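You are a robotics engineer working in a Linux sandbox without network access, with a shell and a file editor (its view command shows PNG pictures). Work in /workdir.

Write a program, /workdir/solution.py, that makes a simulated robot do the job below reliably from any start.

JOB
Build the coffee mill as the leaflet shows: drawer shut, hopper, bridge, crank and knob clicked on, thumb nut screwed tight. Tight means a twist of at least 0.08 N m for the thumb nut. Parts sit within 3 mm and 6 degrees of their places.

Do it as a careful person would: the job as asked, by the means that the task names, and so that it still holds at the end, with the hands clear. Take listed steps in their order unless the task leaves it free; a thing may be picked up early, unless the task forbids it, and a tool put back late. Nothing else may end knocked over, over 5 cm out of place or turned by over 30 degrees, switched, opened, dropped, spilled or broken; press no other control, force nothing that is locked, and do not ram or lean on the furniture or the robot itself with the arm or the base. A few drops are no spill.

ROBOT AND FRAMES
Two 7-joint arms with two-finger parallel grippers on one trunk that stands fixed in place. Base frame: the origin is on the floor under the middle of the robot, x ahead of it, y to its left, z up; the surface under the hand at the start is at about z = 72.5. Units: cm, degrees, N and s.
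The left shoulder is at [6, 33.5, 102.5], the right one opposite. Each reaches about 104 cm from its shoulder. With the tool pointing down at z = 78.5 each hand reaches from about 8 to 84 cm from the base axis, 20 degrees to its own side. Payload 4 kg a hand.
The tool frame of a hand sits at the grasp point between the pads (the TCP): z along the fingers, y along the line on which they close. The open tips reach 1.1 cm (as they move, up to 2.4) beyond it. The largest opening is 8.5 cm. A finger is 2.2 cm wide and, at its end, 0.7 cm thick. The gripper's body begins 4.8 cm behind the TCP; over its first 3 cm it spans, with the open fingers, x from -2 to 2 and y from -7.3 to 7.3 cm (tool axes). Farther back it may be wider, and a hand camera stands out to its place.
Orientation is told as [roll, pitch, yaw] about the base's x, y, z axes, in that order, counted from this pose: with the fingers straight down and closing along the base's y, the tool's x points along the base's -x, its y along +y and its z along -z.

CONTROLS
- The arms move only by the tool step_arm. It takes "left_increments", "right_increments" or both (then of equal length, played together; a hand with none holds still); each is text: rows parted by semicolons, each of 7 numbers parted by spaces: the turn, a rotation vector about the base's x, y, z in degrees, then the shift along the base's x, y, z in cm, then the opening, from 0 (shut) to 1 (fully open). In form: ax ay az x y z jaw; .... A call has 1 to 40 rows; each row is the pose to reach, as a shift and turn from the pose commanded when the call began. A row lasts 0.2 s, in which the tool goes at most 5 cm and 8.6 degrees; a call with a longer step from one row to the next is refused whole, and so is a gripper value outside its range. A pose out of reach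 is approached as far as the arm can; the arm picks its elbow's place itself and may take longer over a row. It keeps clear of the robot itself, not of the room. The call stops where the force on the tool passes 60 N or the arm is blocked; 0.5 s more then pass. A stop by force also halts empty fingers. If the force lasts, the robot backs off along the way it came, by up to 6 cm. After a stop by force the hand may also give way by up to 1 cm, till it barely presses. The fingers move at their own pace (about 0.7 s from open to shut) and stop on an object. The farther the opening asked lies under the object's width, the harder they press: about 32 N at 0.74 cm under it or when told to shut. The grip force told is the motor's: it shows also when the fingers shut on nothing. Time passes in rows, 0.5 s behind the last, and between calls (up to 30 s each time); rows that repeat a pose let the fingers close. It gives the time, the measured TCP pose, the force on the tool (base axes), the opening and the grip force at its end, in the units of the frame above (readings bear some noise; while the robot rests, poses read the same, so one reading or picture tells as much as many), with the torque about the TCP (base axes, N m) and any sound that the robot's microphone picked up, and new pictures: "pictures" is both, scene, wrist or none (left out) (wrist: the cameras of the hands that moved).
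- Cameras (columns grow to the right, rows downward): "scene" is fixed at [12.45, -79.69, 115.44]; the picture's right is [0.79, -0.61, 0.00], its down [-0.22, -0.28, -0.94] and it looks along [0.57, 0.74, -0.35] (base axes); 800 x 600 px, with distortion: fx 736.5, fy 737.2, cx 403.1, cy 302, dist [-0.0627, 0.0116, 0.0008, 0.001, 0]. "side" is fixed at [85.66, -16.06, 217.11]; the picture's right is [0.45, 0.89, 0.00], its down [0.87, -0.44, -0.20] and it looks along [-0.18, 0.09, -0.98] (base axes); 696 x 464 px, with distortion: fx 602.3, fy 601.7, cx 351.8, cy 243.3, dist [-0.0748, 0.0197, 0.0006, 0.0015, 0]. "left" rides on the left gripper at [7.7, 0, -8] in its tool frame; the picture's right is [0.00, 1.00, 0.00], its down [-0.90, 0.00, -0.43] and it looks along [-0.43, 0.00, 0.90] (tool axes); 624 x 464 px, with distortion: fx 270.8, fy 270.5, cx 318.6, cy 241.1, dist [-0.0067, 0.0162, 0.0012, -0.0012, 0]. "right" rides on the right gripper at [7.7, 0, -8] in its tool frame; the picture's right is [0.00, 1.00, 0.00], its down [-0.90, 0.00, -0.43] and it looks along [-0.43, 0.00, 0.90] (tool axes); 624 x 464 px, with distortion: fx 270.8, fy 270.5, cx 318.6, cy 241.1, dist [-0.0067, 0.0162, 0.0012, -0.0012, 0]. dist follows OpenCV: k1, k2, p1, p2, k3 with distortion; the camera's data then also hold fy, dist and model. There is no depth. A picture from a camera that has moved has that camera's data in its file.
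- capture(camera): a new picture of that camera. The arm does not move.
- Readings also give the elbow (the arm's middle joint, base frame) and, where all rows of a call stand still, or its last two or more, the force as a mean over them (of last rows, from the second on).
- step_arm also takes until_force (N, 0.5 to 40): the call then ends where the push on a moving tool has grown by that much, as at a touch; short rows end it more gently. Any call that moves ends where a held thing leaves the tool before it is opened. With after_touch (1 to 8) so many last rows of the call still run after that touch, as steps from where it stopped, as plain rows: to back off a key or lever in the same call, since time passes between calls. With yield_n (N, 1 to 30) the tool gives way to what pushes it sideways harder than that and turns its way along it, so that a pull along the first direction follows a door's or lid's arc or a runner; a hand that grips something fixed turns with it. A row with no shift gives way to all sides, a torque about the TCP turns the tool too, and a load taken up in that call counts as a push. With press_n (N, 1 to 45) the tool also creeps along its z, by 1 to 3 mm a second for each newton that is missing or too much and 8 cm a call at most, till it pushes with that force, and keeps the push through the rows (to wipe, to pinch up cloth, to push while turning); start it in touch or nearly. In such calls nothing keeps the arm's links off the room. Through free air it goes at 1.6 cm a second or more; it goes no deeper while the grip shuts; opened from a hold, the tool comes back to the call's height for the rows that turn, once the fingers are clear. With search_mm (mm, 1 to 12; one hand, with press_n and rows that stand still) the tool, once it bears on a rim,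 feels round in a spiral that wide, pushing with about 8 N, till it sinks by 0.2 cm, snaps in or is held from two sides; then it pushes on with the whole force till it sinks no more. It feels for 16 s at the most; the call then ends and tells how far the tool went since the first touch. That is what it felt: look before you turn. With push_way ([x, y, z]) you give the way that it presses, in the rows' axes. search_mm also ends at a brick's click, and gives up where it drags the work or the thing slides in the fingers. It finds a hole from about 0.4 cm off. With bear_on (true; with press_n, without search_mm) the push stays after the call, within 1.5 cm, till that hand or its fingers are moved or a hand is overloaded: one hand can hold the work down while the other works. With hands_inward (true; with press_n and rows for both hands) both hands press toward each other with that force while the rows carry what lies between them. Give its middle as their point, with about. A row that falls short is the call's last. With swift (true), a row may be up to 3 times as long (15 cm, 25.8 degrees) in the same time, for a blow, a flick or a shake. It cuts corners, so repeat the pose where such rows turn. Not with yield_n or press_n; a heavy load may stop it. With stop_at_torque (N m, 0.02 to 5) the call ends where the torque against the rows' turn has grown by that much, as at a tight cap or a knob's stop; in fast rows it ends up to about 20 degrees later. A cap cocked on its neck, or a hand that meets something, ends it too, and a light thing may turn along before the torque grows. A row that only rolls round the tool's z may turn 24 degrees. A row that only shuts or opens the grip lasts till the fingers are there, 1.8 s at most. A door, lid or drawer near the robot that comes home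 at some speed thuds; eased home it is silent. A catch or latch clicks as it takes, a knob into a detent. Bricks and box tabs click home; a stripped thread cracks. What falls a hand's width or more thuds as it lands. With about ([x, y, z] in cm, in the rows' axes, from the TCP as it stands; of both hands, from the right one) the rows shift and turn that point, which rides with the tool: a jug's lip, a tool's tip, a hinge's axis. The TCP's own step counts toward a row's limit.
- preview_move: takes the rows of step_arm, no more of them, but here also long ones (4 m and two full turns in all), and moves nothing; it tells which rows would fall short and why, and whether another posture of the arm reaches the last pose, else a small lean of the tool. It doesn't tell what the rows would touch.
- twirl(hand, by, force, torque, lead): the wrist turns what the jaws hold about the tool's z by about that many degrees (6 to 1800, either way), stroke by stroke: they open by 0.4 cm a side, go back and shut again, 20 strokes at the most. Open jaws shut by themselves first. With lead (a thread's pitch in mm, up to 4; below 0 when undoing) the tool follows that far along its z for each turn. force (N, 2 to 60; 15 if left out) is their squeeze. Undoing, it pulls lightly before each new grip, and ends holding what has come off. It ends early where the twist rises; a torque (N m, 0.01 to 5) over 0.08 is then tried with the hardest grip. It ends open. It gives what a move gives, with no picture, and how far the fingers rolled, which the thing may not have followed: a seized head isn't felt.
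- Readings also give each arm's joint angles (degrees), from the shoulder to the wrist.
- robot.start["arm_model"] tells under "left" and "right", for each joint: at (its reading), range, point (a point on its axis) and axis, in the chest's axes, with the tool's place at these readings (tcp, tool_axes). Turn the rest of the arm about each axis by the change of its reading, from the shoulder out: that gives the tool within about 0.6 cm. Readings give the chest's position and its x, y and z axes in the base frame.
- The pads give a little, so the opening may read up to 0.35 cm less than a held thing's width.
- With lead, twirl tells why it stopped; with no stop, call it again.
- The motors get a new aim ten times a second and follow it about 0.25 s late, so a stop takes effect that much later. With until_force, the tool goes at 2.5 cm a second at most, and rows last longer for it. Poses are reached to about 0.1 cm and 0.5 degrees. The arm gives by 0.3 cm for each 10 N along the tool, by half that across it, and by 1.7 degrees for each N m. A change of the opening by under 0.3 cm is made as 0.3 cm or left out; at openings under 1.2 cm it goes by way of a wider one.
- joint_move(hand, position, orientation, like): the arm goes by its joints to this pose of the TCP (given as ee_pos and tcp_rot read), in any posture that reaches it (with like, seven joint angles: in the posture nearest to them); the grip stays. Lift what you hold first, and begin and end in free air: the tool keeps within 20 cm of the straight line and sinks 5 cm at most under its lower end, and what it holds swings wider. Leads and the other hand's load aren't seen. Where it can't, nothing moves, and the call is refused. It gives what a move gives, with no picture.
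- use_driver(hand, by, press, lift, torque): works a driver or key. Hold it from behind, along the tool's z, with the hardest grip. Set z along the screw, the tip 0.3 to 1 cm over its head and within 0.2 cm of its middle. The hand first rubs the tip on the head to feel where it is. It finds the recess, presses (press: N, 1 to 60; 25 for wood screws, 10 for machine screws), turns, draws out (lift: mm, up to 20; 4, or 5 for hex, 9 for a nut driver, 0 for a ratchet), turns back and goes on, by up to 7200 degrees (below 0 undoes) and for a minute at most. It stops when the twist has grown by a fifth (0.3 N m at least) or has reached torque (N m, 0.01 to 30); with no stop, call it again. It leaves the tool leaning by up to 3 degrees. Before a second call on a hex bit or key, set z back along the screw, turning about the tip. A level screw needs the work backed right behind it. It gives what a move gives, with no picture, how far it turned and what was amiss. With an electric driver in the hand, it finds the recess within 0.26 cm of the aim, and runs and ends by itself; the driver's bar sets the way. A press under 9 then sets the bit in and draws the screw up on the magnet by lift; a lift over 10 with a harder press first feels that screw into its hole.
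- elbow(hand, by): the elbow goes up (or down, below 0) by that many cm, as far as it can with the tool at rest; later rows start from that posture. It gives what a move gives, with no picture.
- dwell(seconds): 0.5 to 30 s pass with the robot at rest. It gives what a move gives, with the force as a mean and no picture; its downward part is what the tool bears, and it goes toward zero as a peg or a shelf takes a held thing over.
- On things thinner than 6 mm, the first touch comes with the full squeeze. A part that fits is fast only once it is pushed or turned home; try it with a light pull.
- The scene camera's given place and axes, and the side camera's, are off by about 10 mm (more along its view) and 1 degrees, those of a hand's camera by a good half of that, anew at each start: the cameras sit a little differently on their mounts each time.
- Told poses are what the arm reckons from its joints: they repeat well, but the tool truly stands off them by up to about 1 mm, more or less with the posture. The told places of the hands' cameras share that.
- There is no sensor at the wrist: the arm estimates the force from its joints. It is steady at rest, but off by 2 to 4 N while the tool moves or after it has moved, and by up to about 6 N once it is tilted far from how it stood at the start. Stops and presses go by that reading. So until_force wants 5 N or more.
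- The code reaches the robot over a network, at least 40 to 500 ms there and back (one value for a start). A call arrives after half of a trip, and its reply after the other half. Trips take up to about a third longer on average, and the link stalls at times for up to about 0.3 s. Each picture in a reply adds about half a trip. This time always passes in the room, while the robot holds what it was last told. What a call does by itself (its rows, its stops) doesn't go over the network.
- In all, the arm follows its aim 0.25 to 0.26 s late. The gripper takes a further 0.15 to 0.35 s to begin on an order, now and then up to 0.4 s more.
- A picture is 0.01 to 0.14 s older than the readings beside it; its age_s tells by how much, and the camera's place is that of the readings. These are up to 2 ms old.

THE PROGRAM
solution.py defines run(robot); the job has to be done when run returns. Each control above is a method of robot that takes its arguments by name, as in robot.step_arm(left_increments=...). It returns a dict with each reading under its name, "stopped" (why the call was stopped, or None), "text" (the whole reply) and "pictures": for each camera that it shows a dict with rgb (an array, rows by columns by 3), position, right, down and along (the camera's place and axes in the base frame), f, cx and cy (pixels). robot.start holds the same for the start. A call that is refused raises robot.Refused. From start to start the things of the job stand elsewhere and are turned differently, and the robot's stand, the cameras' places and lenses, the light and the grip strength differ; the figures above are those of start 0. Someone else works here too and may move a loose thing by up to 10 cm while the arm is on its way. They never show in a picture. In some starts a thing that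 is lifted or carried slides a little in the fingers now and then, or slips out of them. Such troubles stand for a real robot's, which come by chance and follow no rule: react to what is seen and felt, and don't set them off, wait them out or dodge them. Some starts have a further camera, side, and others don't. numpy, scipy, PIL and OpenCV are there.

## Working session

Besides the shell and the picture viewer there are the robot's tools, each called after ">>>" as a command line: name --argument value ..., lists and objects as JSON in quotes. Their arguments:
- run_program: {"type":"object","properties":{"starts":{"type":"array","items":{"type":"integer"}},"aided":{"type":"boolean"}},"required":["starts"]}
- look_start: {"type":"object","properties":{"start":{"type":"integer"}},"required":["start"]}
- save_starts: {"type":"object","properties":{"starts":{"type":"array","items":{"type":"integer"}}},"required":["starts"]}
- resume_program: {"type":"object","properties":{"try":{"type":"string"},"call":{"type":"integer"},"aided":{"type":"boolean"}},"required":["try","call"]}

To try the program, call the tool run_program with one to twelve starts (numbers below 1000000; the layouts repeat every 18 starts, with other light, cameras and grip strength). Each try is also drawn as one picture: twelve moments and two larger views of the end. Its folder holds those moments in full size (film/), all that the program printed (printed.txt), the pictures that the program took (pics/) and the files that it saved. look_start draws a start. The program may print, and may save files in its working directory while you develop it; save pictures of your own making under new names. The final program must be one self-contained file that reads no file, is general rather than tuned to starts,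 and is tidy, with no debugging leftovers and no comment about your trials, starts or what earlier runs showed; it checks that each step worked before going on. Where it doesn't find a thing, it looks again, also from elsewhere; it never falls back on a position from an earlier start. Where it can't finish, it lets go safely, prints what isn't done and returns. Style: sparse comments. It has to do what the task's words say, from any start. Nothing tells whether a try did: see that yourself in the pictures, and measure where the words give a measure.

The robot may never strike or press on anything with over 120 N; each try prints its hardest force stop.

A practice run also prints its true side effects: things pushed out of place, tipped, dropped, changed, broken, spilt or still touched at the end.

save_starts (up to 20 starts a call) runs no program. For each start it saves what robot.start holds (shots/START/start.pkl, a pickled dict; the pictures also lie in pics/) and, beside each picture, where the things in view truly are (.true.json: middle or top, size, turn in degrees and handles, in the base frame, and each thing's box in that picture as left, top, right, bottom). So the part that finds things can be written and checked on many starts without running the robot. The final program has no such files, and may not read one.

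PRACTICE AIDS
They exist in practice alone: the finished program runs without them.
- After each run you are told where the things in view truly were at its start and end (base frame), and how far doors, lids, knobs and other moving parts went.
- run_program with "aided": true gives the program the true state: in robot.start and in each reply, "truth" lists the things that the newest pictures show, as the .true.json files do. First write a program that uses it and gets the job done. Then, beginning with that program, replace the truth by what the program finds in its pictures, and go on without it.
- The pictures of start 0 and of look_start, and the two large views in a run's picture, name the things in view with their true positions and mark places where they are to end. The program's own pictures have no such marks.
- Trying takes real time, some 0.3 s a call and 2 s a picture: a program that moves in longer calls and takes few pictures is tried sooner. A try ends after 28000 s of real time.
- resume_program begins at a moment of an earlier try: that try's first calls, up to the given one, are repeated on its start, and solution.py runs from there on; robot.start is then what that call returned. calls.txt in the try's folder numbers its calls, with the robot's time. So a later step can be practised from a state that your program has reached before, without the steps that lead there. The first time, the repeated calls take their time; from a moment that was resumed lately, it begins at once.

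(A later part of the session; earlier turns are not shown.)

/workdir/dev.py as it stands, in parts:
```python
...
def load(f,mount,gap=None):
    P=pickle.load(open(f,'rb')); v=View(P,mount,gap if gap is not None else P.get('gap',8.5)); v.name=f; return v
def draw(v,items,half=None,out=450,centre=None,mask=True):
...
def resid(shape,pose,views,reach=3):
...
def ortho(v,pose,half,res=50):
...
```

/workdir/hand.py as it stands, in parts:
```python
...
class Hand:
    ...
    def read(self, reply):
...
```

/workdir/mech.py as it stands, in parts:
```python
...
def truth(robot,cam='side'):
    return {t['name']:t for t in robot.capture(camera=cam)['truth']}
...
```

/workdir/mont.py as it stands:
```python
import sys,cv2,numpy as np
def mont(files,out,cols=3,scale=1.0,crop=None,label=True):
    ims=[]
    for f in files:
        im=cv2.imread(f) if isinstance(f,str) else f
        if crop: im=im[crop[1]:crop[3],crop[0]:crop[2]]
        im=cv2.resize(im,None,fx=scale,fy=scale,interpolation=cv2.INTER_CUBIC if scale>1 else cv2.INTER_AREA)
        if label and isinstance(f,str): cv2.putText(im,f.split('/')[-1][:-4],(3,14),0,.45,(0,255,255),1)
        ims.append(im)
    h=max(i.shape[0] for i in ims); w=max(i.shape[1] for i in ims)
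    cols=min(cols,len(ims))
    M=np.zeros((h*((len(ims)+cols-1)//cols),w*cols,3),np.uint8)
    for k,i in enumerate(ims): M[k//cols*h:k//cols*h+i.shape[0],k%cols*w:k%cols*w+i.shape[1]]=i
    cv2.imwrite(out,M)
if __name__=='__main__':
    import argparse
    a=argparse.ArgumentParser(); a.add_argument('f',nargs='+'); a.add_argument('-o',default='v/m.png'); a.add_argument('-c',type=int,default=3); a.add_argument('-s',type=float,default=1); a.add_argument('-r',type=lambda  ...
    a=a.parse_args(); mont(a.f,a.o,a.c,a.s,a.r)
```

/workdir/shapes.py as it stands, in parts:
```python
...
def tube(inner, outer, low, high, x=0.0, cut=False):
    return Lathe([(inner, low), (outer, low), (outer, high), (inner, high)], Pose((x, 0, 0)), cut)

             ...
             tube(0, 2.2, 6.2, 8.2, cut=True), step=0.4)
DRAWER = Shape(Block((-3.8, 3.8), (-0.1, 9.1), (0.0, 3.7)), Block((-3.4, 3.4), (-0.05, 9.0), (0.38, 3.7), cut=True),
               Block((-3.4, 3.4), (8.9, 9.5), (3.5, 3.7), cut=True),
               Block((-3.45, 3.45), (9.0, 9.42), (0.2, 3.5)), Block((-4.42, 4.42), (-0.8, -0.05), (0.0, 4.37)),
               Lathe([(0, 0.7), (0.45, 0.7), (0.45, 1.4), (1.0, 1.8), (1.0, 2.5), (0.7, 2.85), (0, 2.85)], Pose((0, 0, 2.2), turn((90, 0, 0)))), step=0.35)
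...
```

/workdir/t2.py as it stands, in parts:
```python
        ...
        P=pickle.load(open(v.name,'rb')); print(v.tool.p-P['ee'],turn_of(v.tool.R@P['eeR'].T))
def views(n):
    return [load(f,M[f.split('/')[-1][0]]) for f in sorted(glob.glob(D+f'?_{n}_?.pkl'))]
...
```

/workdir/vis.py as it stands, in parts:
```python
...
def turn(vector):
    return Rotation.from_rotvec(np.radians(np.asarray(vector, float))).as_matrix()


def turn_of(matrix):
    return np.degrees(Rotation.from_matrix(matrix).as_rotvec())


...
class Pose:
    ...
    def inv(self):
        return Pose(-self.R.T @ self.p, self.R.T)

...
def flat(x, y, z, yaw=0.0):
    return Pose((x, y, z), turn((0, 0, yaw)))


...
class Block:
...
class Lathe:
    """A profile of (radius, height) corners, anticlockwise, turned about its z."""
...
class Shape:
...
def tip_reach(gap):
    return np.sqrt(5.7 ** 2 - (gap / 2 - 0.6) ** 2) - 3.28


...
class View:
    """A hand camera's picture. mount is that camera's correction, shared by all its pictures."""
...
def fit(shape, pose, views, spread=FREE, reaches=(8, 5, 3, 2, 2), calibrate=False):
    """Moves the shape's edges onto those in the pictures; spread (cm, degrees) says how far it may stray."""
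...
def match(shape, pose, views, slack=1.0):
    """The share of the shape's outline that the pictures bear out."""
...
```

View /workdir/v/m.png

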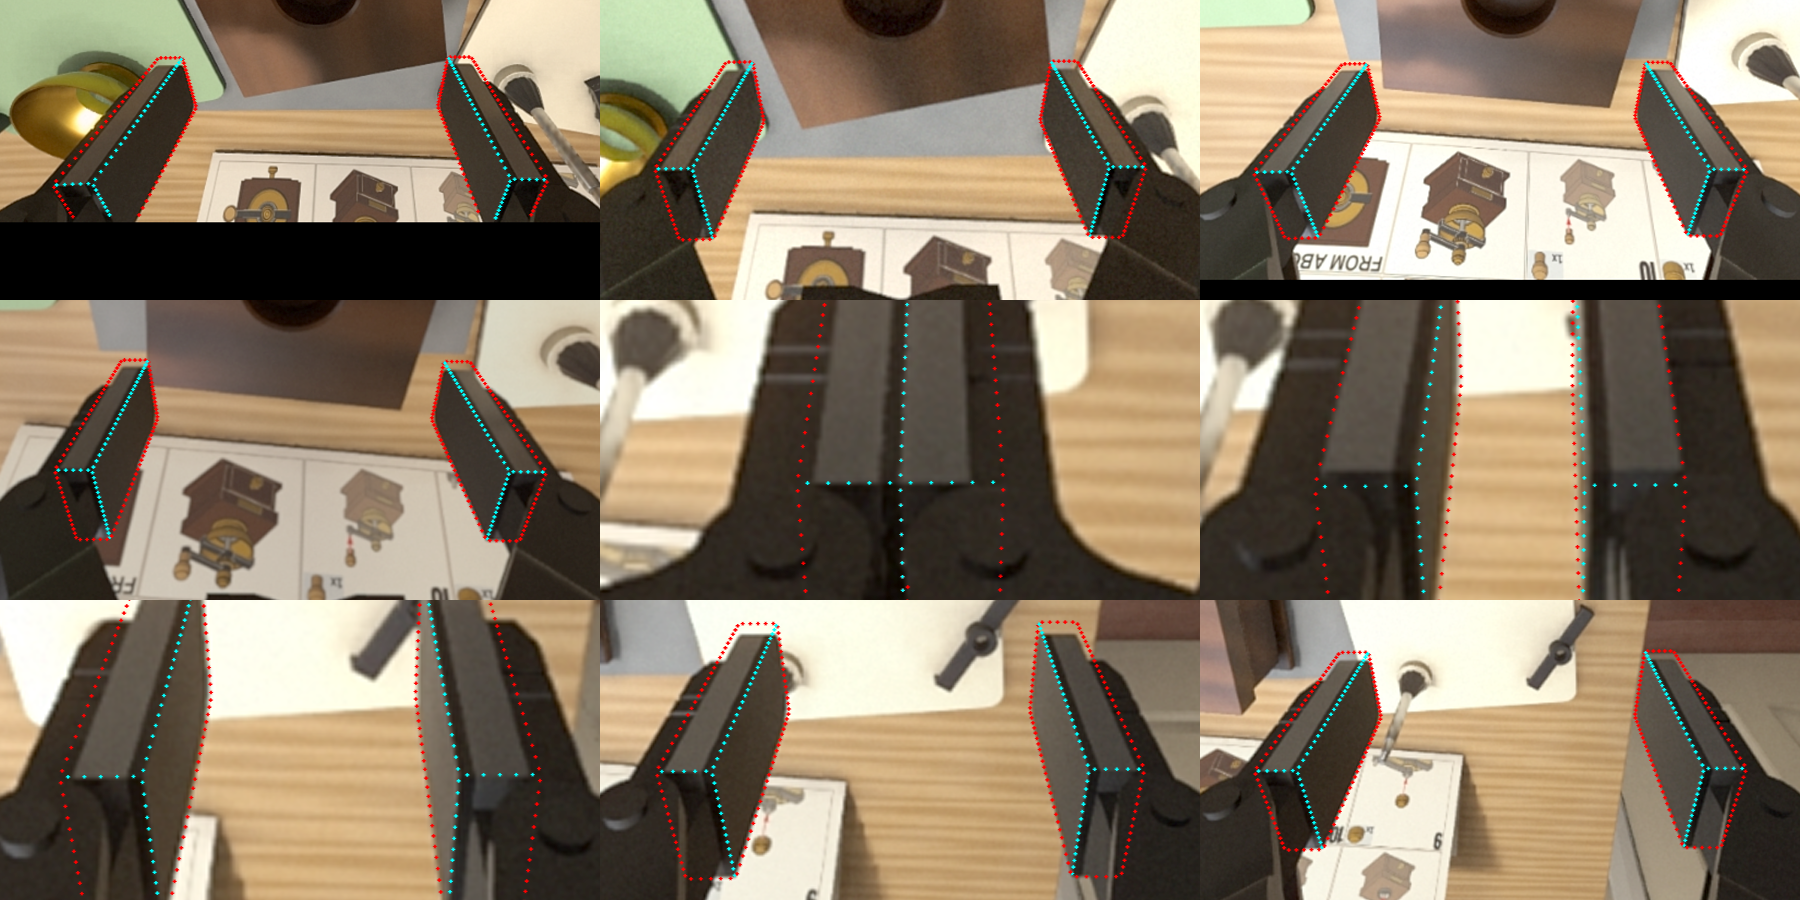

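```bash
cd /workdir; cat > t11.py <<'E'
from dev import *
import json
def mk(h=5.92): return Shape(Block((-h,h),(-h,h),(6.05,8.2)),step=0.3)
M={}
sets={'27l':('006_start27/l_case_*',flat(56.77,-8.39,72.5,13)),'27r':('006_start27/r_case_*',flat(56.77,-8.39,72.5,13))}
T=json.load(open('runs/007_start22/truth.json')); t=T['coffee mill case']; c22=flat(*t['centre'][:2],72.5,t['yaw'])
sets['22l']=('007_start22/l_case_*',c22); sets['22r']=('007_start22/r_case_*',c22)
sets['27l5']=('008_start27/cal_l*',sets['27l'][1]); sets['27r5']=('008_start27/cal_r*',sets['27l'][1])
S=mk()
for k,(pat,c) in sets.items():
    m=M[k]=np.zeros(6); V=[load(f,m) for f in sorted(glob.glob(f'runs/{pat}.pkl'))]
    p=M[k+'case']=fit(S,c,V,(3,3,1,.01,.01,10),(20,14,10,6,4,3,2,2,1.5,1.5),True); print(k,m,p.p,p.yaw,match(S,p,V))
    if k in('27r','22r'): resid(S,p,V)
pickle.dump(M,open('mounts.pkl','wb'))
E
python3 t11.py; cat > t12.py <<'E'
from dev import *
M=pickle.load(open('mounts.pkl','rb'))
def pads(gap,tip,th=0.66,ln=3.35,w=1.1):
    return Shape(*[Block((-w,w),sorted((s*gap/2,s*(gap/2+th))),(tip-ln,tip)) for s in (1,-1)],step=0.15)
ims=[]
for k,pat in [('27l','006_start27/l_case_*'),('27r','006_start27/r_case_*'),('22l','007_start22/l_case_*'),('22r','007_start22/r_case_*')]+[('22l',f'007_start22/l_gap_{g}') for g in (0,15,35,60,85)]:
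    V=[load(f,M[k]) for f in sorted(glob.glob(f'runs/{pat}.pkl'))]
    T0=V[0].told
    for v in V: v.clear[3:-3,3:-3]=1; v.told=T0; v.tool=V[0].tool
    g=V[0].gap; S=pads(g,tip_reach(g)-0.25)
    p=fit(S,V[0].tool,V,(.1,.1,.1,.01,.01,.01),(4,3,2,2)); print(k,pat,g,'shift',V[0].tool.inv()@p.p,'match %.2f'%match(S,p,V))
    if k in('27r',): resid(S,V[0].tool,V)
    ims.append(draw(V[0],[(S,p)],out=600,mask=False,half=170))
mont([i[150:450] for i in ims],'v/m.png',3)
E
python3 t12.py
```

```text
27l [ 0.681 -0.453  1.708 -0.06   0.295 -0.012] [56.76  -8.292 72.492] 13.419520796736993 0.7884397928341014
27r [ 0.088  0.107 -0.718 -0.175  0.197  0.053] [56.868 -8.422 72.522] 13.474463197392833 0.7652182690959275
0 78 clear 0.78 pt [-5.77 -5.92  6.05] move [ 0.     0.    -0.001] rms 0.25
1 461 clear 0.93 pt [-5.77 -5.92  8.2 ] move [-0.    -0.01  -0.018] rms 0.24
2 117 clear 0.67 pt [-5.77  5.92  6.05] move [0.    0.006 0.05 ] rms 0.26
3 465 clear 0.88 pt [-5.77  5.92  8.2 ] move [0.    0.    0.002] rms 0.25
4 117 clear 0.55 pt [-5.92 -5.77  6.05] move [ 0.028  0.    -0.011] rms 0.22
5 78 clear 0.93 pt [ 5.92 -5.77  6.05] move [ 0.034  0.    -0.002] rms 0.18
6 463 clear 0.85 pt [-5.92 -5.77  8.2 ] move [-0.01  -0.    -0.008] rms 0.23
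7 464 clear 0.90 pt [ 5.92 -5.77  8.2 ] move [-0.001 -0.    -0.006] rms 0.20
8 35 clear 0.89 pt [-5.92 -5.92  6.2 ] move [ 0.044 -0.017  0.   ] rms 0.19
9 42 clear 0.81 pt [-5.92  5.92  6.2 ] move [ 0.015 -0.01   0.   ] rms 0.27
10 28 clear 0.72 pt [ 5.92 -5.92  6.2 ] move [ 0.021 -0.007  0.   ] rms 0.20
11 28 clear 0.75 pt [5.92 5.92 6.2 ] move [-0.015 -0.039 -0.   ] rms 0.26
22l [ 0.319  0.374  1.005  0.045 -0.061  0.145] [55.404 -8.513 72.638] -96.73821883786769 0.8183598686457618
22r [-0.426 -0.1   -0.505  0.358  0.185 -0.296] [55.596 -8.594 72.49 ] -96.8916416097633 0.7341032796723528
0 117 clear 0.66 pt [-5.77 -5.92  6.05] move [0.    0.049 0.081] rms 0.29
1 271 clear 0.84 pt [-5.77 -5.92  8.2 ] move [-0.    -0.022 -0.007] rms 0.28
2 39 clear 0.91 pt [-5.77  5.92  6.05] move [ 0.    -0.003  0.   ] rms 0.13
3 273 clear 0.93 pt [-5.77  5.92  8.2 ] move [ 0.     0.007 -0.005] rms 0.20
4 78 clear 0.68 pt [-5.92 -5.77  6.05] move [-0.005 -0.    -0.007] rms 0.18
6 273 clear 0.87 pt [-5.92 -5.77  8.2 ] move [-0.003 -0.    -0.011] rms 0.24
7 273 clear 0.87 pt [ 5.92 -5.77  8.2 ] move [-0.003  0.     0.007] rms 0.21
8 35 clear 0.86 pt [-5.92 -5.92  6.2 ] move [0.025 0.027 0.   ] rms 0.20
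9 21 clear 0.75 pt [-5.92  5.92  6.2 ] move [ 0.035 -0.038  0.   ] rms 0.39
10 21 clear 0.81 pt [ 5.92 -5.92  6.2 ] move [0.006 0.017 0.   ] rms 0.18
27l5 [ 0.643 -0.403  1.655 -0.003  0.47   0.049] [56.75  -8.284 72.542] 13.446603678349193 0.7853225730199654
27r5 [ 0.091  0.272 -0.644  0.307  0.106  0.184] [56.841 -8.421 72.447] 13.351849838849823 0.7631121179301954
27l 006_start27/l_case_* 8.5 shift [-0.06   0.022 -0.067] match 0.55
27r 006_start27/r_case_* 8.5 shift [-0.05   0.037 -0.061] match 0.52
0 180 clear 0.69 pt [-1.03  4.25 -2.5 ] move [ 0.     0.053 -0.036] rms 0.16
1 180 clear 0.80 pt [-1.03  4.25  0.85] move [ 0.    -0.087  0.038] rms 0.17
2 180 clear 0.55 pt [-1.03  4.91 -2.5 ] move [ 0.    -0.014  0.011] rms 0.37
4 48 clear 0.49 pt [-1.1   4.33 -2.5 ] move [-0.03  -0.    -0.044] rms 0.16
5 48 clear 0.81 pt [ 1.1   4.33 -2.5 ] move [-0.05  -0.    -0.054] rms 0.15
7 48 clear 0.90 pt [1.1  4.33 0.85] move [-0.049 -0.    -0.035] rms 0.14
8 264 clear 0.86 pt [-1.1   4.25 -2.43] move [0.009 0.02  0.   ] rms 0.14
10 264 clear 0.41 pt [ 1.1   4.25 -2.43] move [-0.002 -0.003 -0.   ] rms 0.24
11 264 clear 0.87 pt [ 1.1   4.91 -2.43] move [-0.001 -0.001 -0.   ] rms 0.19
100 180 clear 0.37 pt [-1.03 -4.91 -2.5 ] move [0.    0.038 0.031] rms 0.32
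102 180 clear 0.69 pt [-1.03 -4.25 -2.5 ] move [-0.    -0.011 -0.008] rms 0.17
103 180 clear 0.37 pt [-1.03 -4.25  0.85] move [0.    0.115 0.052] rms 0.24
104 48 clear 0.46 pt [-1.1  -4.83 -2.5 ] move [-0.045 -0.    -0.065] rms 0.14
105 48 clear 0.32 pt [ 1.1  -4.83 -2.5 ] move [-0.065 -0.    -0.071] rms 0.15
107 48 clear 0.83 pt [ 1.1  -4.83  0.85] move [-0.068 -0.    -0.048] rms 0.18
109 264 clear 0.89 pt [-1.1  -4.25 -2.43] move [-0.02   0.041  0.   ] rms 0.16
110 264 clear 0.86 pt [ 1.1  -4.91 -2.43] move [-0.038  0.052  0.   ] rms 0.15
111 264 clear 0.85 pt [ 1.1  -4.25 -2.43] move [ 0.035 -0.055  0.   ] rms 0.11
22l 007_start22/l_case_* 8.53 shift [-0.087 -0.007 -0.061] match 0.59
22r 007_start22/r_case_* 8.53 shift [-0.066 -0.036 -0.026] match 0.55
22l 007_start22/l_gap_0 0.0 shift [-0.095  0.059 -0.047] match 0.42
22l 007_start22/l_gap_15 1.25 shift [-0.084 -0.007 -0.038] match 0.66
22l 007_start22/l_gap_35 2.91 shift [-0.033 -0.006 -0.105] match 0.65
22l 007_start22/l_gap_60 5.12 shift [-0.064 -0.009 -0.074] match 0.61
22l 007_start22/l_gap_85 7.23 shift [-0.079 -0.009 -0.06 ] match 0.61
```

```bash
cd /workdir; cat > t13.py <<'E'
from dev import *
for h in 'lr':
    A=[];b=[];rr=[]
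    for f in glob.glob(f'runs/007_start22/{h}_*.pkl'):
        P=pickle.load(open(f,'rb'))
        if 'ee' not in P: continue
        v=View(P,np.zeros(6),8.5); A.append(np.hstack([np.eye(3),v.tool.R])); b.append(P['ee']-v.tool.p); rr.append(turn_of(v.tool.R.T@P['eeR']))
    A=np.vstack(A); b=np.concatenate(b); x=np.linalg.lstsq(A,b,rcond=None)[0]; print(h,len(b)//3,x,(A@x-b).std(),np.mean(rr,0),np.std(rr,0))
import json
for h in ('left','right'):
    j=json.load(open(f'start0/pics/000_{h}.json')); print(j)
E
python3 t13.py; cat t4.py
```

```text
l 29 [-0.001 -0.063 -0.095  0.011 -0.006 -0.021] 0.019320391223882193 [ 0.013 -0.033  0.016] [0.031 0.034 0.028]
r 27 [-0.179 -0.025 -0.027  0.007 -0.003 -0.054] 0.016270743486067035 [-0.003 -0.027  0.011] [0.035 0.033 0.023]
{'position': [35.62, 15.37, 117.38], 'right': [-0.0004, 1.0, 0.0002], 'down': [0.9023, 0.0002, 0.4311], 'along': [0.4311, 0.0004, -0.9023], 'f': 270.8, 'cx': 318.6, 'cy': 241.1, 'fy': 270.5, 'dist': [-0.0067, 0.0162, 0.0012, -0.0012, 0], 'model': 'radial', 'age_s': 0.125}
{'position': [42.09, -21.51, 111.07], 'right': [0.0005, 1.0, 0.0012], 'down': [0.9021, -0.001, 0.4316], 'along': [0.4316, 0.0008, -0.9021], 'f': 270.8, 'cx': 318.6, 'cy': 241.1, 'fy': 270.5, 'dist': [-0.0067, 0.0162, 0.0012, -0.0012, 0], 'model': 'radial', 'age_s': 0.123}
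from t2 import *
import sys
def from_truth(n,t,V):
    S=NAMES[n][1]; mid=(S.low+S.high)/2
    best=None
    for a in (range(0,360,30) if t['tilt']>0 else [0]):
        R=turn(t['tilt']*np.array([np.cos(np.radians(a)),np.sin(np.radians(a)),0]))@turn((0,0,t['yaw']))
        p=Pose(np.array(t['centre'])-R@mid,R)
        p=fit(S,p,V,FREE if t['tilt'] else (3,3,3,.02,.02,30),(10,6,4,3,2,2))
        s=match(S,p,V)
        if best is None or s>best[0]: best=(s,p)
    return best
if __name__=='__main__':
  ims=[]
  for n in sys.argv[1:]:
    full,S=NAMES[n]; V=views(n)
    if n=='case': V=[v for v in V if '/r_' in v.name]
    s,p=from_truth(n,T[full],V)
    print('==',n,'score %.2f'%s,p.p,p@((S.low+S.high)/2),T[full]['centre'],'tilt %.1f yaw %.1f'%(p.tilt,p.yaw),T[full]['tilt'],T[full]['yaw'],'low',(p@S.points)[:,2].min().round(2))
    resid(S,p,V,4)
    ims+=[draw(v,[(S,p)],mask=False) for v in (V[:2]+V[-2:])]
  mont(ims,'v/m.png',4)
```

```bash
cd /workdir; python3 - <<'E'
s=open('shapes.py').read()
i=s.index('CASE ='); j=s.index('DRAWER =')
s=s[:i]+'''LID = Shape(Block((-5.92, 5.92), (-5.92, 5.92), (6.05, 8.2)), step=0.3)
CASE = Shape(Block((-5.92, 5.92), (-5.92, 5.92), (6.05, 8.2)), Block((-5.6, 5.6), (-5.6, 5.6), (1.0, 6.1)),
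             Block((-6.55, 6.55), (-6.0, 6.55), (0.0, 1.0)), Block((-3.9, 3.9), (-5.7, 4.5), (1.0, 5.0), cut=True),
             tube(0, 2.2, 6.2, 8.2, cut=True), step=0.4)
'''+s[j:]
open('shapes.py','w').write(s)
s=open('t2.py').read()
i=s.index('M={}'); j=s.index('def views')
s=s[:i]+'''MM=pickle.load(open('mounts.pkl','rb')); M={k[2:]:v for k,v in MM.items() if k.startswith('22')}
'''+s[j:]
open('t2.py','w').write(s)
E
cat > t14.py <<'E'
from t2 import *
c=M['rcase']; V=[v for v in views('case') if '/r_' in v.name]
resid(CASE,c,V,4)
ims=[ortho(V[-1],c@Pose((0,-5.6,4),turn((90,0,0))),7.5,60)]
V2=[load(f,MM['27r']) for f in sorted(glob.glob('runs/006_start27/r_case_*.pkl'))]
ims+=[ortho(V2[1],MM['27rcase']@Pose((0,0,8.2)),3,150)]
w=load('runs/011_start27/w0.pkl',MM['27r']); c2=fit(LID,flat(58.1,-4,72.5,-90),[w],(.3,.3,.1,.1,.1,1)); print(c2.p)
ims+=[ortho(w,c2@Pose((5.6,0,4),turn((0,0,90))@turn((90,0,0))),7.5,60)]
ims+=[draw(V[-1],[(CASE,c)],out=900)]
mont(ims,'v/m.png',2)
E
python3 t14.py
```

```text
0 90 clear 0.67 pt [-5.72 -5.92  6.05] move [0.    0.047 0.08 ] rms 0.30
1 198 clear 0.87 pt [-5.72 -5.92  8.2 ] move [-0.    -0.02  -0.007] rms 0.28
2 30 clear 0.90 pt [-5.72  5.92  6.05] move [ 0.    -0.002  0.   ] rms 0.14
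3 209 clear 0.92 pt [-5.72  5.92  8.2 ] move [ 0.     0.006 -0.003] rms 0.20
4 60 clear 0.71 pt [-5.92 -5.72  6.05] move [-0.006 -0.    -0.005] rms 0.17
6 204 clear 0.88 pt [-5.92 -5.72  8.2 ] move [-0.003 -0.    -0.009] rms 0.24
7 202 clear 0.88 pt [ 5.92 -5.72  8.2 ] move [-0.003  0.     0.007] rms 0.21
8 25 clear 0.86 pt [-5.92 -5.92  6.26] move [0.026 0.028 0.   ] rms 0.20
9 15 clear 0.78 pt [-5.92  5.92  6.26] move [ 0.032 -0.038  0.   ] rms 0.39
10 15 clear 0.83 pt [ 5.92 -5.92  6.26] move [0.006 0.016 0.   ] rms 0.18
100 84 clear 0.70 pt [-5.4 -5.6  1. ] move [0.    0.076 0.128] rms 0.25
102 28 clear 0.96 pt [-5.4  5.6  1. ] move [ 0.    -0.103  0.008] rms 0.10
104 56 clear 0.77 pt [-5.6 -5.4  1. ] move [0.04  0.    0.007] rms 0.21
108 39 clear 0.24 pt [-5.6 -5.6  1.2] move [0.014 0.002 0.   ] rms 0.42
109 19 clear 0.50 pt [-5.6  5.6  1.2] move [-0.001 -0.002 -0.   ] rms 0.42
110 25 clear 0.71 pt [ 5.6 -5.6  1.2] move [-0.016  0.006  0.   ] rms 0.43
200 99 clear 0.31 pt [-6.35 -6.    0.  ] move [0.    0.048 0.007] rms 0.43
201 106 clear 0.40 pt [-6.35 -6.    1.  ] move [-0.    -0.023 -0.073] rms 0.39
202 33 clear 0.75 pt [-6.35  6.55  0.  ] move [ 0.    -0.085  0.003] rms 0.29
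203 40 clear 0.71 pt [-6.35  6.55  1.  ] move [ 0.    -0.047  0.024] rms 0.34
204 62 clear 0.76 pt [-6.55 -5.8   0.  ] move [0.119 0.    0.02 ] rms 0.35
206 75 clear 0.71 pt [-6.55 -5.8   1.  ] move [0.055 0.    0.032] rms 0.35
207 24 clear 0.81 pt [ 6.55 -5.8   1.  ] move [ 0.002  0.    -0.001] rms 0.20
208 10 clear 0.09 pt [-6.55 -6.    0.25] move [0.001 0.001 0.   ] rms 0.21
300 60 clear 0.60 pt [-3.7 -5.7  1. ] move [0.    0.149 0.077] rms 0.47
304 20 clear 0.05 pt [-3.9 -5.5  1. ] move [-0.003  0.     0.001] rms 0.57
305 21 clear 0.51 pt [ 3.9 -5.5  1. ] move [-0.079 -0.    -0.007] rms 0.26
400 126 clear 0.52 pt [2.2 0.  6.2] move [-0.095 -0.     0.068] rms 0.22
401 245 clear 0.89 pt [2.2 0.  8.2] move [0.011 0.    0.038] rms 0.32
[58.106 -4.01  72.481]
```

View /workdir/v/m.png

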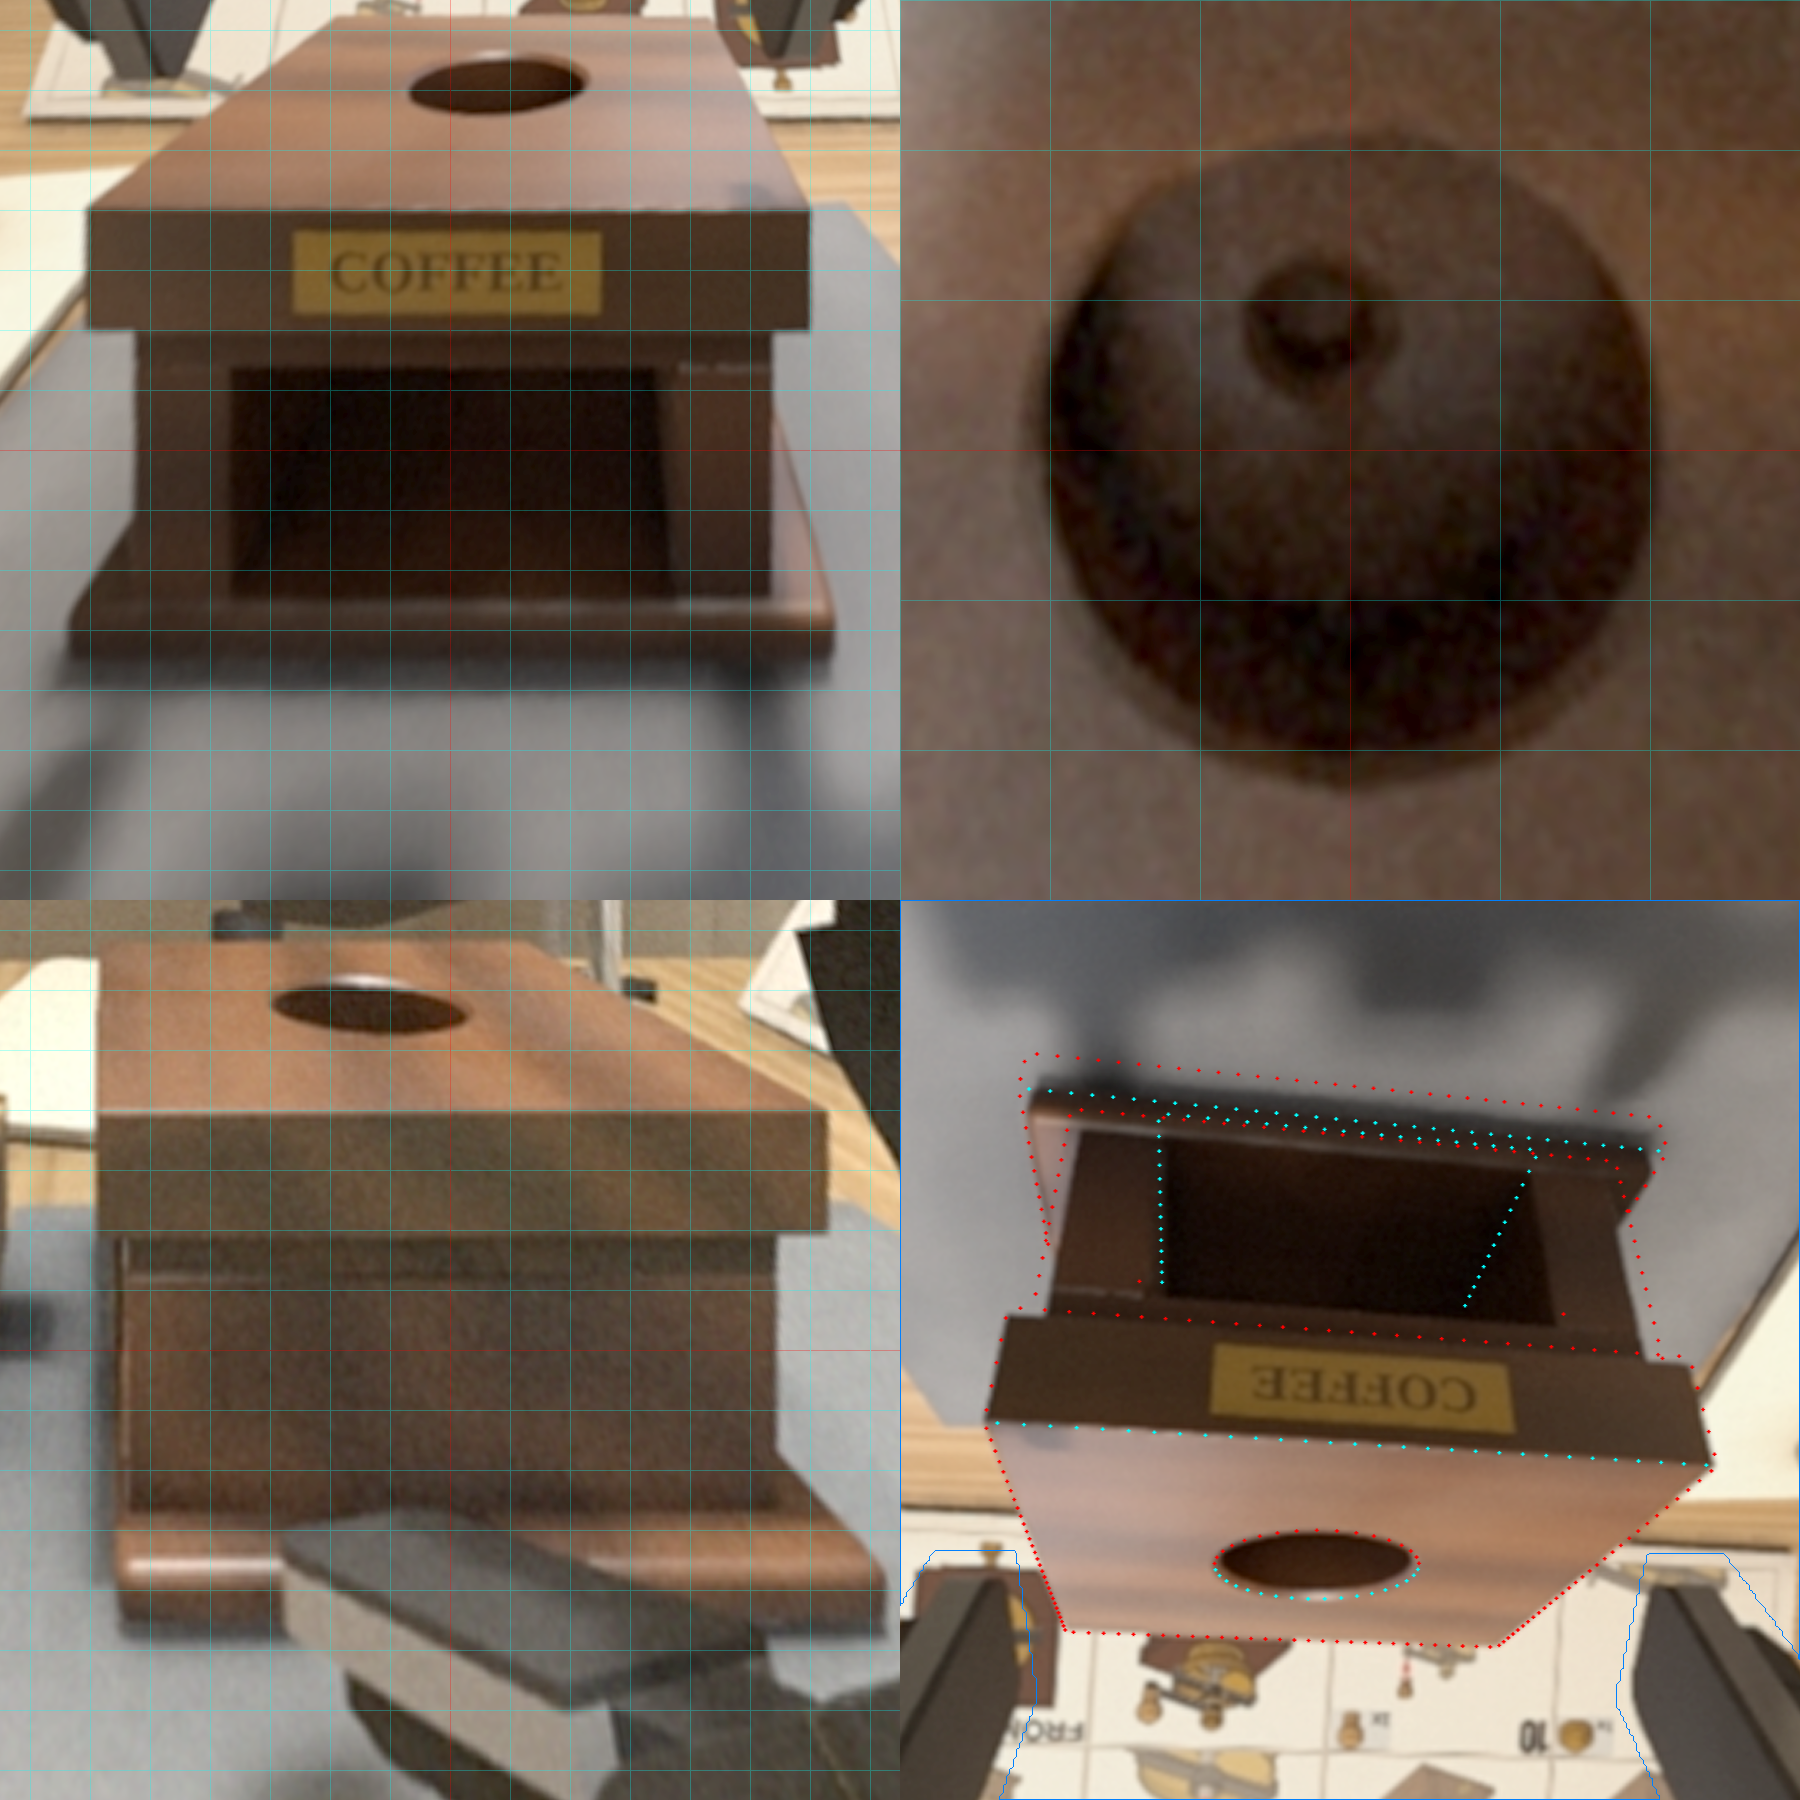

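```bash
cd /workdir; python3 - <<'E'
s=open('shapes.py').read()
i=s.index('LID ='); j=s.index('DRAWER =')
s=s[:i]+'''LID = Shape(Block((-5.92, 5.92), (-5.92, 5.92), (6.15, 8.2)), step=0.3)
CASE = Shape(Block((-5.92, 5.92), (-5.92, 5.92), (6.15, 8.2)), Block((-5.4, 5.4), (-5.4, 5.4), (1.1, 6.2)),
             Block((-6.55, 6.55), (-5.4, 6.55), (0.0, 1.2)), Block((-3.75, 3.75), (-5.4, 4.5), (1.2, 5.2), cut=True),
             tube(0, 2.15, 6.2, 8.2, cut=True), step=0.4)
'''+s[j:]
i=s.index('DRAWER ='); j=s.index('RING =')
s=s[:i]+'''DRAWER = Shape(Block((-3.7, 3.7), (-0.1, 8.85), (0.0, 3.7)), Block((-3.3, 3.3), (-0.05, 8.75), (0.38, 3.7), cut=True),
               Block((-3.3, 3.3), (8.6, 9.5), (3.5, 3.7), cut=True),
               Block((-3.35, 3.35), (8.75, 9.15), (0.2, 3.5)), Block((-4.35, 4.35), (-0.78, -0.05), (0.0, 4.37)),
               Lathe([(0, 0.7), (0.45, 0.7), (0.45, 1.4), (1.0, 1.8), (1.0, 2.5), (0.7, 2.85), (0, 2.85)], Pose((0, 0, 2.2), turn((90, 0, 0)))), step=0.35)
'''+s[j:]
open('shapes.py','w').write(s)
E
cat > t15.py <<'E'
from t2 import *
c=M['rcase']; V=[v for v in views('case') if '/r_' in v.name]
resid(CASE,c,V,3)
ims=[draw(V[-1],[(CASE,c)],out=600)]
w=load('runs/011_start27/w0.pkl',MM['27r']); c2=fit(LID,flat(58.1,-4,72.5,-90),[w],(.3,.3,.1,.1,.1,1))
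ims+=[draw(w,[(CASE,c2)],out=600)]
V=[load(f'runs/009_start27/drawer_{k}.pkl',MM['27l']) for k in range(3)]
h=load('runs/009_start27/hold0.pkl',MM['27l'])
p=fit(DRAWER,flat(49.14,16.51,73.3,-122),V,(1,1,.05,.02,.02,3)); print(p.p,p.yaw)
q=fit(DRAWER,p,[h],(.2,.2,.05,.02,.02,1)); print(q.p,q.yaw,(q.inv()@h.tool).p)
resid(DRAWER,p,V); resid(DRAWER,q,[h],6)
ims+=[draw(x,[(DRAWER,p)],out=600) for x in V]+[draw(h,[(DRAWER,q)],out=600)]
mont(ims,'v/m.png',3)
E
python3 t15.py
```

```text
0 90 clear 0.65 pt [-5.72 -5.92  6.15] move [ 0.     0.044 -0.013] rms 0.30
1 198 clear 0.87 pt [-5.72 -5.92  8.2 ] move [-0.    -0.022 -0.006] rms 0.28
2 30 clear 0.90 pt [-5.72  5.92  6.15] move [ 0.     0.006 -0.001] rms 0.13
3 209 clear 0.92 pt [-5.72  5.92  8.2 ] move [ 0.     0.006 -0.003] rms 0.20
4 60 clear 0.68 pt [-5.92 -5.72  6.15] move [-0.013 -0.    -0.015] rms 0.19
6 204 clear 0.88 pt [-5.92 -5.72  8.2 ] move [-0.003 -0.    -0.009] rms 0.24
7 202 clear 0.88 pt [ 5.92 -5.72  8.2 ] move [-0.003  0.     0.007] rms 0.21
8 25 clear 0.90 pt [-5.92 -5.92  6.36] move [0.024 0.028 0.   ] rms 0.19
9 15 clear 0.73 pt [-5.92  5.92  6.36] move [ 0.033 -0.037  0.   ] rms 0.39
10 15 clear 0.88 pt [ 5.92 -5.92  6.36] move [0.006 0.015 0.   ] rms 0.16
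100 54 clear 0.77 pt [-5.2 -5.4  1.1] move [-0.    -0.085 -0.006] rms 0.23
108 30 clear 0.56 pt [-5.4 -5.4  1.3] move [ 0.005 -0.003  0.   ] rms 0.16
110 23 clear 0.89 pt [ 5.4 -5.4  1.3] move [ 0.016 -0.012  0.   ] rms 0.15
200 66 clear 0.57 pt [-6.35 -5.4   0.  ] move [-0.   -0.07 -0.08] rms 0.84
201 72 clear 0.76 pt [-6.35 -5.4   1.2 ] move [0.    0.099 0.017] rms 0.19
202 33 clear 0.75 pt [-6.35  6.55  0.  ] move [ 0.    -0.085  0.003] rms 0.29
203 40 clear 0.69 pt [-6.35  6.55  1.2 ] move [-0.    -0.046 -0.008] rms 0.29
204 60 clear 0.79 pt [-6.55 -5.2   0.  ] move [0.121 0.    0.017] rms 0.32
206 72 clear 0.76 pt [-6.55 -5.2   1.2 ] move [ 0.065  0.    -0.063] rms 0.33
207 24 clear 0.77 pt [6.55 5.55 1.2 ] move [-0.041 -0.    -0.016] rms 0.20
208 12 clear 0.69 pt [-6.55 -5.4   0.2 ] move [ 0.02  -0.002  0.   ] rms 0.31
209 9 clear 0.32 pt [-6.55  6.55  0.2 ] move [ 0.042 -0.016  0.   ] rms 0.74
300 38 clear 0.84 pt [-3.55 -5.4   1.2 ] move [0.    0.111 0.   ] rms 0.15
301 38 clear 0.74 pt [-3.55 -5.4   5.2 ] move [0.    0.017 0.024] rms 0.18
304 22 clear 0.03 pt [-3.75 -5.2   1.2 ] move [-0.001  0.     0.   ] rms 0.88
305 22 clear 0.50 pt [ 3.75 -5.2   1.2 ] move [0.041 0.    0.003] rms 0.21
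308 20 clear 0.56 pt [-3.75 -5.4   1.4 ] move [-0.016 -0.003 -0.   ] rms 0.19
310 20 clear 0.45 pt [ 3.75 -5.4   1.4 ] move [ 0.017 -0.004  0.   ] rms 0.42
400 122 clear 0.47 pt [2.15 0.   6.2 ] move [-0.048 -0.     0.069] rms 0.21
401 238 clear 0.90 pt [2.15 0.   8.2 ] move [0.054 0.    0.034] rms 0.34
[49.265 16.575 73.248] -122.06620236867508
[49.162 16.474 73.213] -121.86567795786006 [-0.014  1.569  2.816]
3 63 clear 0.86 pt [-3.52  8.85  3.7 ] move [ 0.    -0.023  0.174] rms 0.23
5 49 clear 0.84 pt [3.7 1.1 0. ] move [-0.042  0.     0.052] rms 0.26
6 77 clear 0.84 pt [-3.7   0.42  3.7 ] move [0.056 0.    0.066] rms 0.22
7 78 clear 0.74 pt [3.7  0.07 3.7 ] move [-0.014  0.     0.022] rms 0.28
9 11 clear 0.50 pt [-3.7   8.85  0.17] move [-0.059  0.049  0.   ] rms 0.20
11 26 clear 0.70 pt [3.7  8.85 0.17] move [0.007 0.054 0.   ] rms 0.19
100 36 clear 0.58 pt [-3.13 -0.05  0.38] move [ 0.     0.029 -0.013] rms 0.25
101 38 clear 0.10 pt [-3.13 -0.05  3.7 ] move [ 0.    -0.005  0.005] rms 0.39
102 36 clear 0.78 pt [-3.13  8.75  0.38] move [ 0.     0.002 -0.104] rms 0.76
103 57 clear 0.97 pt [-3.13  8.75  3.7 ] move [ 0.     0.004 -0.134] rms 0.21
104 71 clear 0.56 pt [-3.3   1.18  0.38] move [0.019 0.    0.048] rms 0.25
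105 24 clear 0.71 pt [3.3  0.13 0.38] move [0.036 0.    0.011] rms 0.11
106 75 clear 0.64 pt [-3.3   0.13  3.7 ] move [0.043 0.    0.056] rms 0.25
107 75 clear 0.96 pt [3.3  0.13 3.7 ] move [-0.     0.     0.061] rms 0.13
108 18 clear 0.67 pt [-3.3  -0.05  0.56] move [0.02  0.043 0.   ] rms 0.31
109 19 clear 0.72 pt [-3.3   8.75  0.56] move [ 0.027 -0.016  0.   ] rms 0.19
110 10 clear 0.57 pt [ 3.3  -0.05  3.52] move [0.048 0.025 0.   ] rms 0.22
201 57 clear 0.66 pt [-3.13  8.6   3.7 ] move [ 0.     0.136 -0.107] rms 0.13
301 57 clear 0.96 pt [-3.17  8.75  3.5 ] move [0.    0.012 0.046] rms 0.23
302 19 clear 0.94 pt [-3.17  9.15  0.2 ] move [ 0.    -0.02   0.002] rms 0.12
303 57 clear 0.93 pt [-3.17  9.15  3.5 ] move [ 0.    -0.039  0.079] rms 0.26
309 9 clear 0.34 pt [-3.35  9.15  0.38] move [ 0.003 -0.002  0.   ] rms 0.12
311 19 clear 0.96 pt [3.35 9.15 3.32] move [-0.01  -0.004 -0.   ] rms 0.16
400 23 clear 0.25 pt [-4.18 -0.78  0.  ] move [0.    0.015 0.002] rms 0.29
401 75 clear 0.85 pt [-4.18 -0.78  4.37] move [-0.    -0.004 -0.057] rms 0.14
403 75 clear 0.72 pt [-4.18 -0.05  4.37] move [-0.    -0.017 -0.026] rms 0.24
408 12 clear 0.86 pt [-4.35 -0.78  0.18] move [0.026 0.069 0.   ] rms 0.15
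409 17 clear 0.85 pt [-4.35 -0.05  2.73] move [ 0.051 -0.026  0.   ] rms 0.09
410 24 clear 0.86 pt [ 4.35 -0.78  0.18] move [-0.009  0.045  0.   ] rms 0.24
411 19 clear 0.77 pt [ 4.35 -0.05  0.18] move [ 0.014 -0.073  0.   ] rms 0.22
504 21 clear 0.41 pt [ 1.  -1.8  2.2] move [-0.11  -0.088  0.   ] rms 0.44
505 8 clear 0.79 pt [-0.97 -1.98  2.46] move [ 0.036 -0.    -0.01 ] rms 0.38
506 9 clear 0.56 pt [ 1.  -2.5  2.2] move [ 0.022 -0.01   0.   ] rms 0.35
508 19 clear 0.89 pt [ 0.7  -2.85  2.2 ] move [ 0.018 -0.073  0.   ] rms 0.46
3 21 clear 0.79 pt [-3.52  8.85  3.7 ] move [ 0.    -0.09   0.002] rms 0.19
6 16 clear 0.78 pt [-3.7   0.07  3.7 ] move [-0.  0.  0.] rms 0.18
7 14 clear 0.87 pt [3.7 4.2 3.7] move [-0.005 -0.    -0.003] rms 0.12
100 19 clear 0.28 pt [-3.13 -0.05  0.38] move [ 0.    -0.001  0.001] rms 1.12
101 19 clear 0.04 pt [-3.13 -0.05  3.7 ] move [ 0.    -0.002  0.003] rms 0.32
103 19 clear 0.94 pt [-3.13  8.75  3.7 ] move [ 0.     0.009 -0.   ] rms 0.18
104 25 clear 0.37 pt [-3.3   0.13  0.38] move [-0.031  0.     0.014] rms 0.26
105 25 clear 0.85 pt [3.3  0.13 0.38] move [0.011 0.    0.003] rms 0.08
106 16 clear 0.75 pt [-3.3   0.13  3.7 ] move [-0.005  0.     0.004] rms 0.28
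107 14 clear 0.96 pt [3.3  0.13 3.7 ] move [0.009 0.    0.004] rms 0.16
108 9 clear 0.61 pt [-3.3  -0.05  0.56] move [-0.028  0.013  0.   ] rms 0.21
110 9 clear 0.61 pt [ 3.3  -0.05  0.56] move [0.003 0.001 0.   ] rms 0.12
201 19 clear 0.32 pt [-3.13  8.6   3.7 ] move [ 0.     0.044 -0.003] rms 0.11
301 19 clear 0.94 pt [-3.17  8.75  3.5 ] move [ 0.     0.001 -0.   ] rms 0.18
303 19 clear 0.94 pt [-3.17  9.15  3.5 ] move [-0.    -0.004 -0.   ] rms 0.24
401 16 clear 0.92 pt [-1.74 -0.78  4.37] move [ 0.     0.002 -0.005] rms 0.18
403 21 clear 0.63 pt [-3.48 -0.05  4.37] move [ 0.    -0.006  0.012] rms 0.20
```

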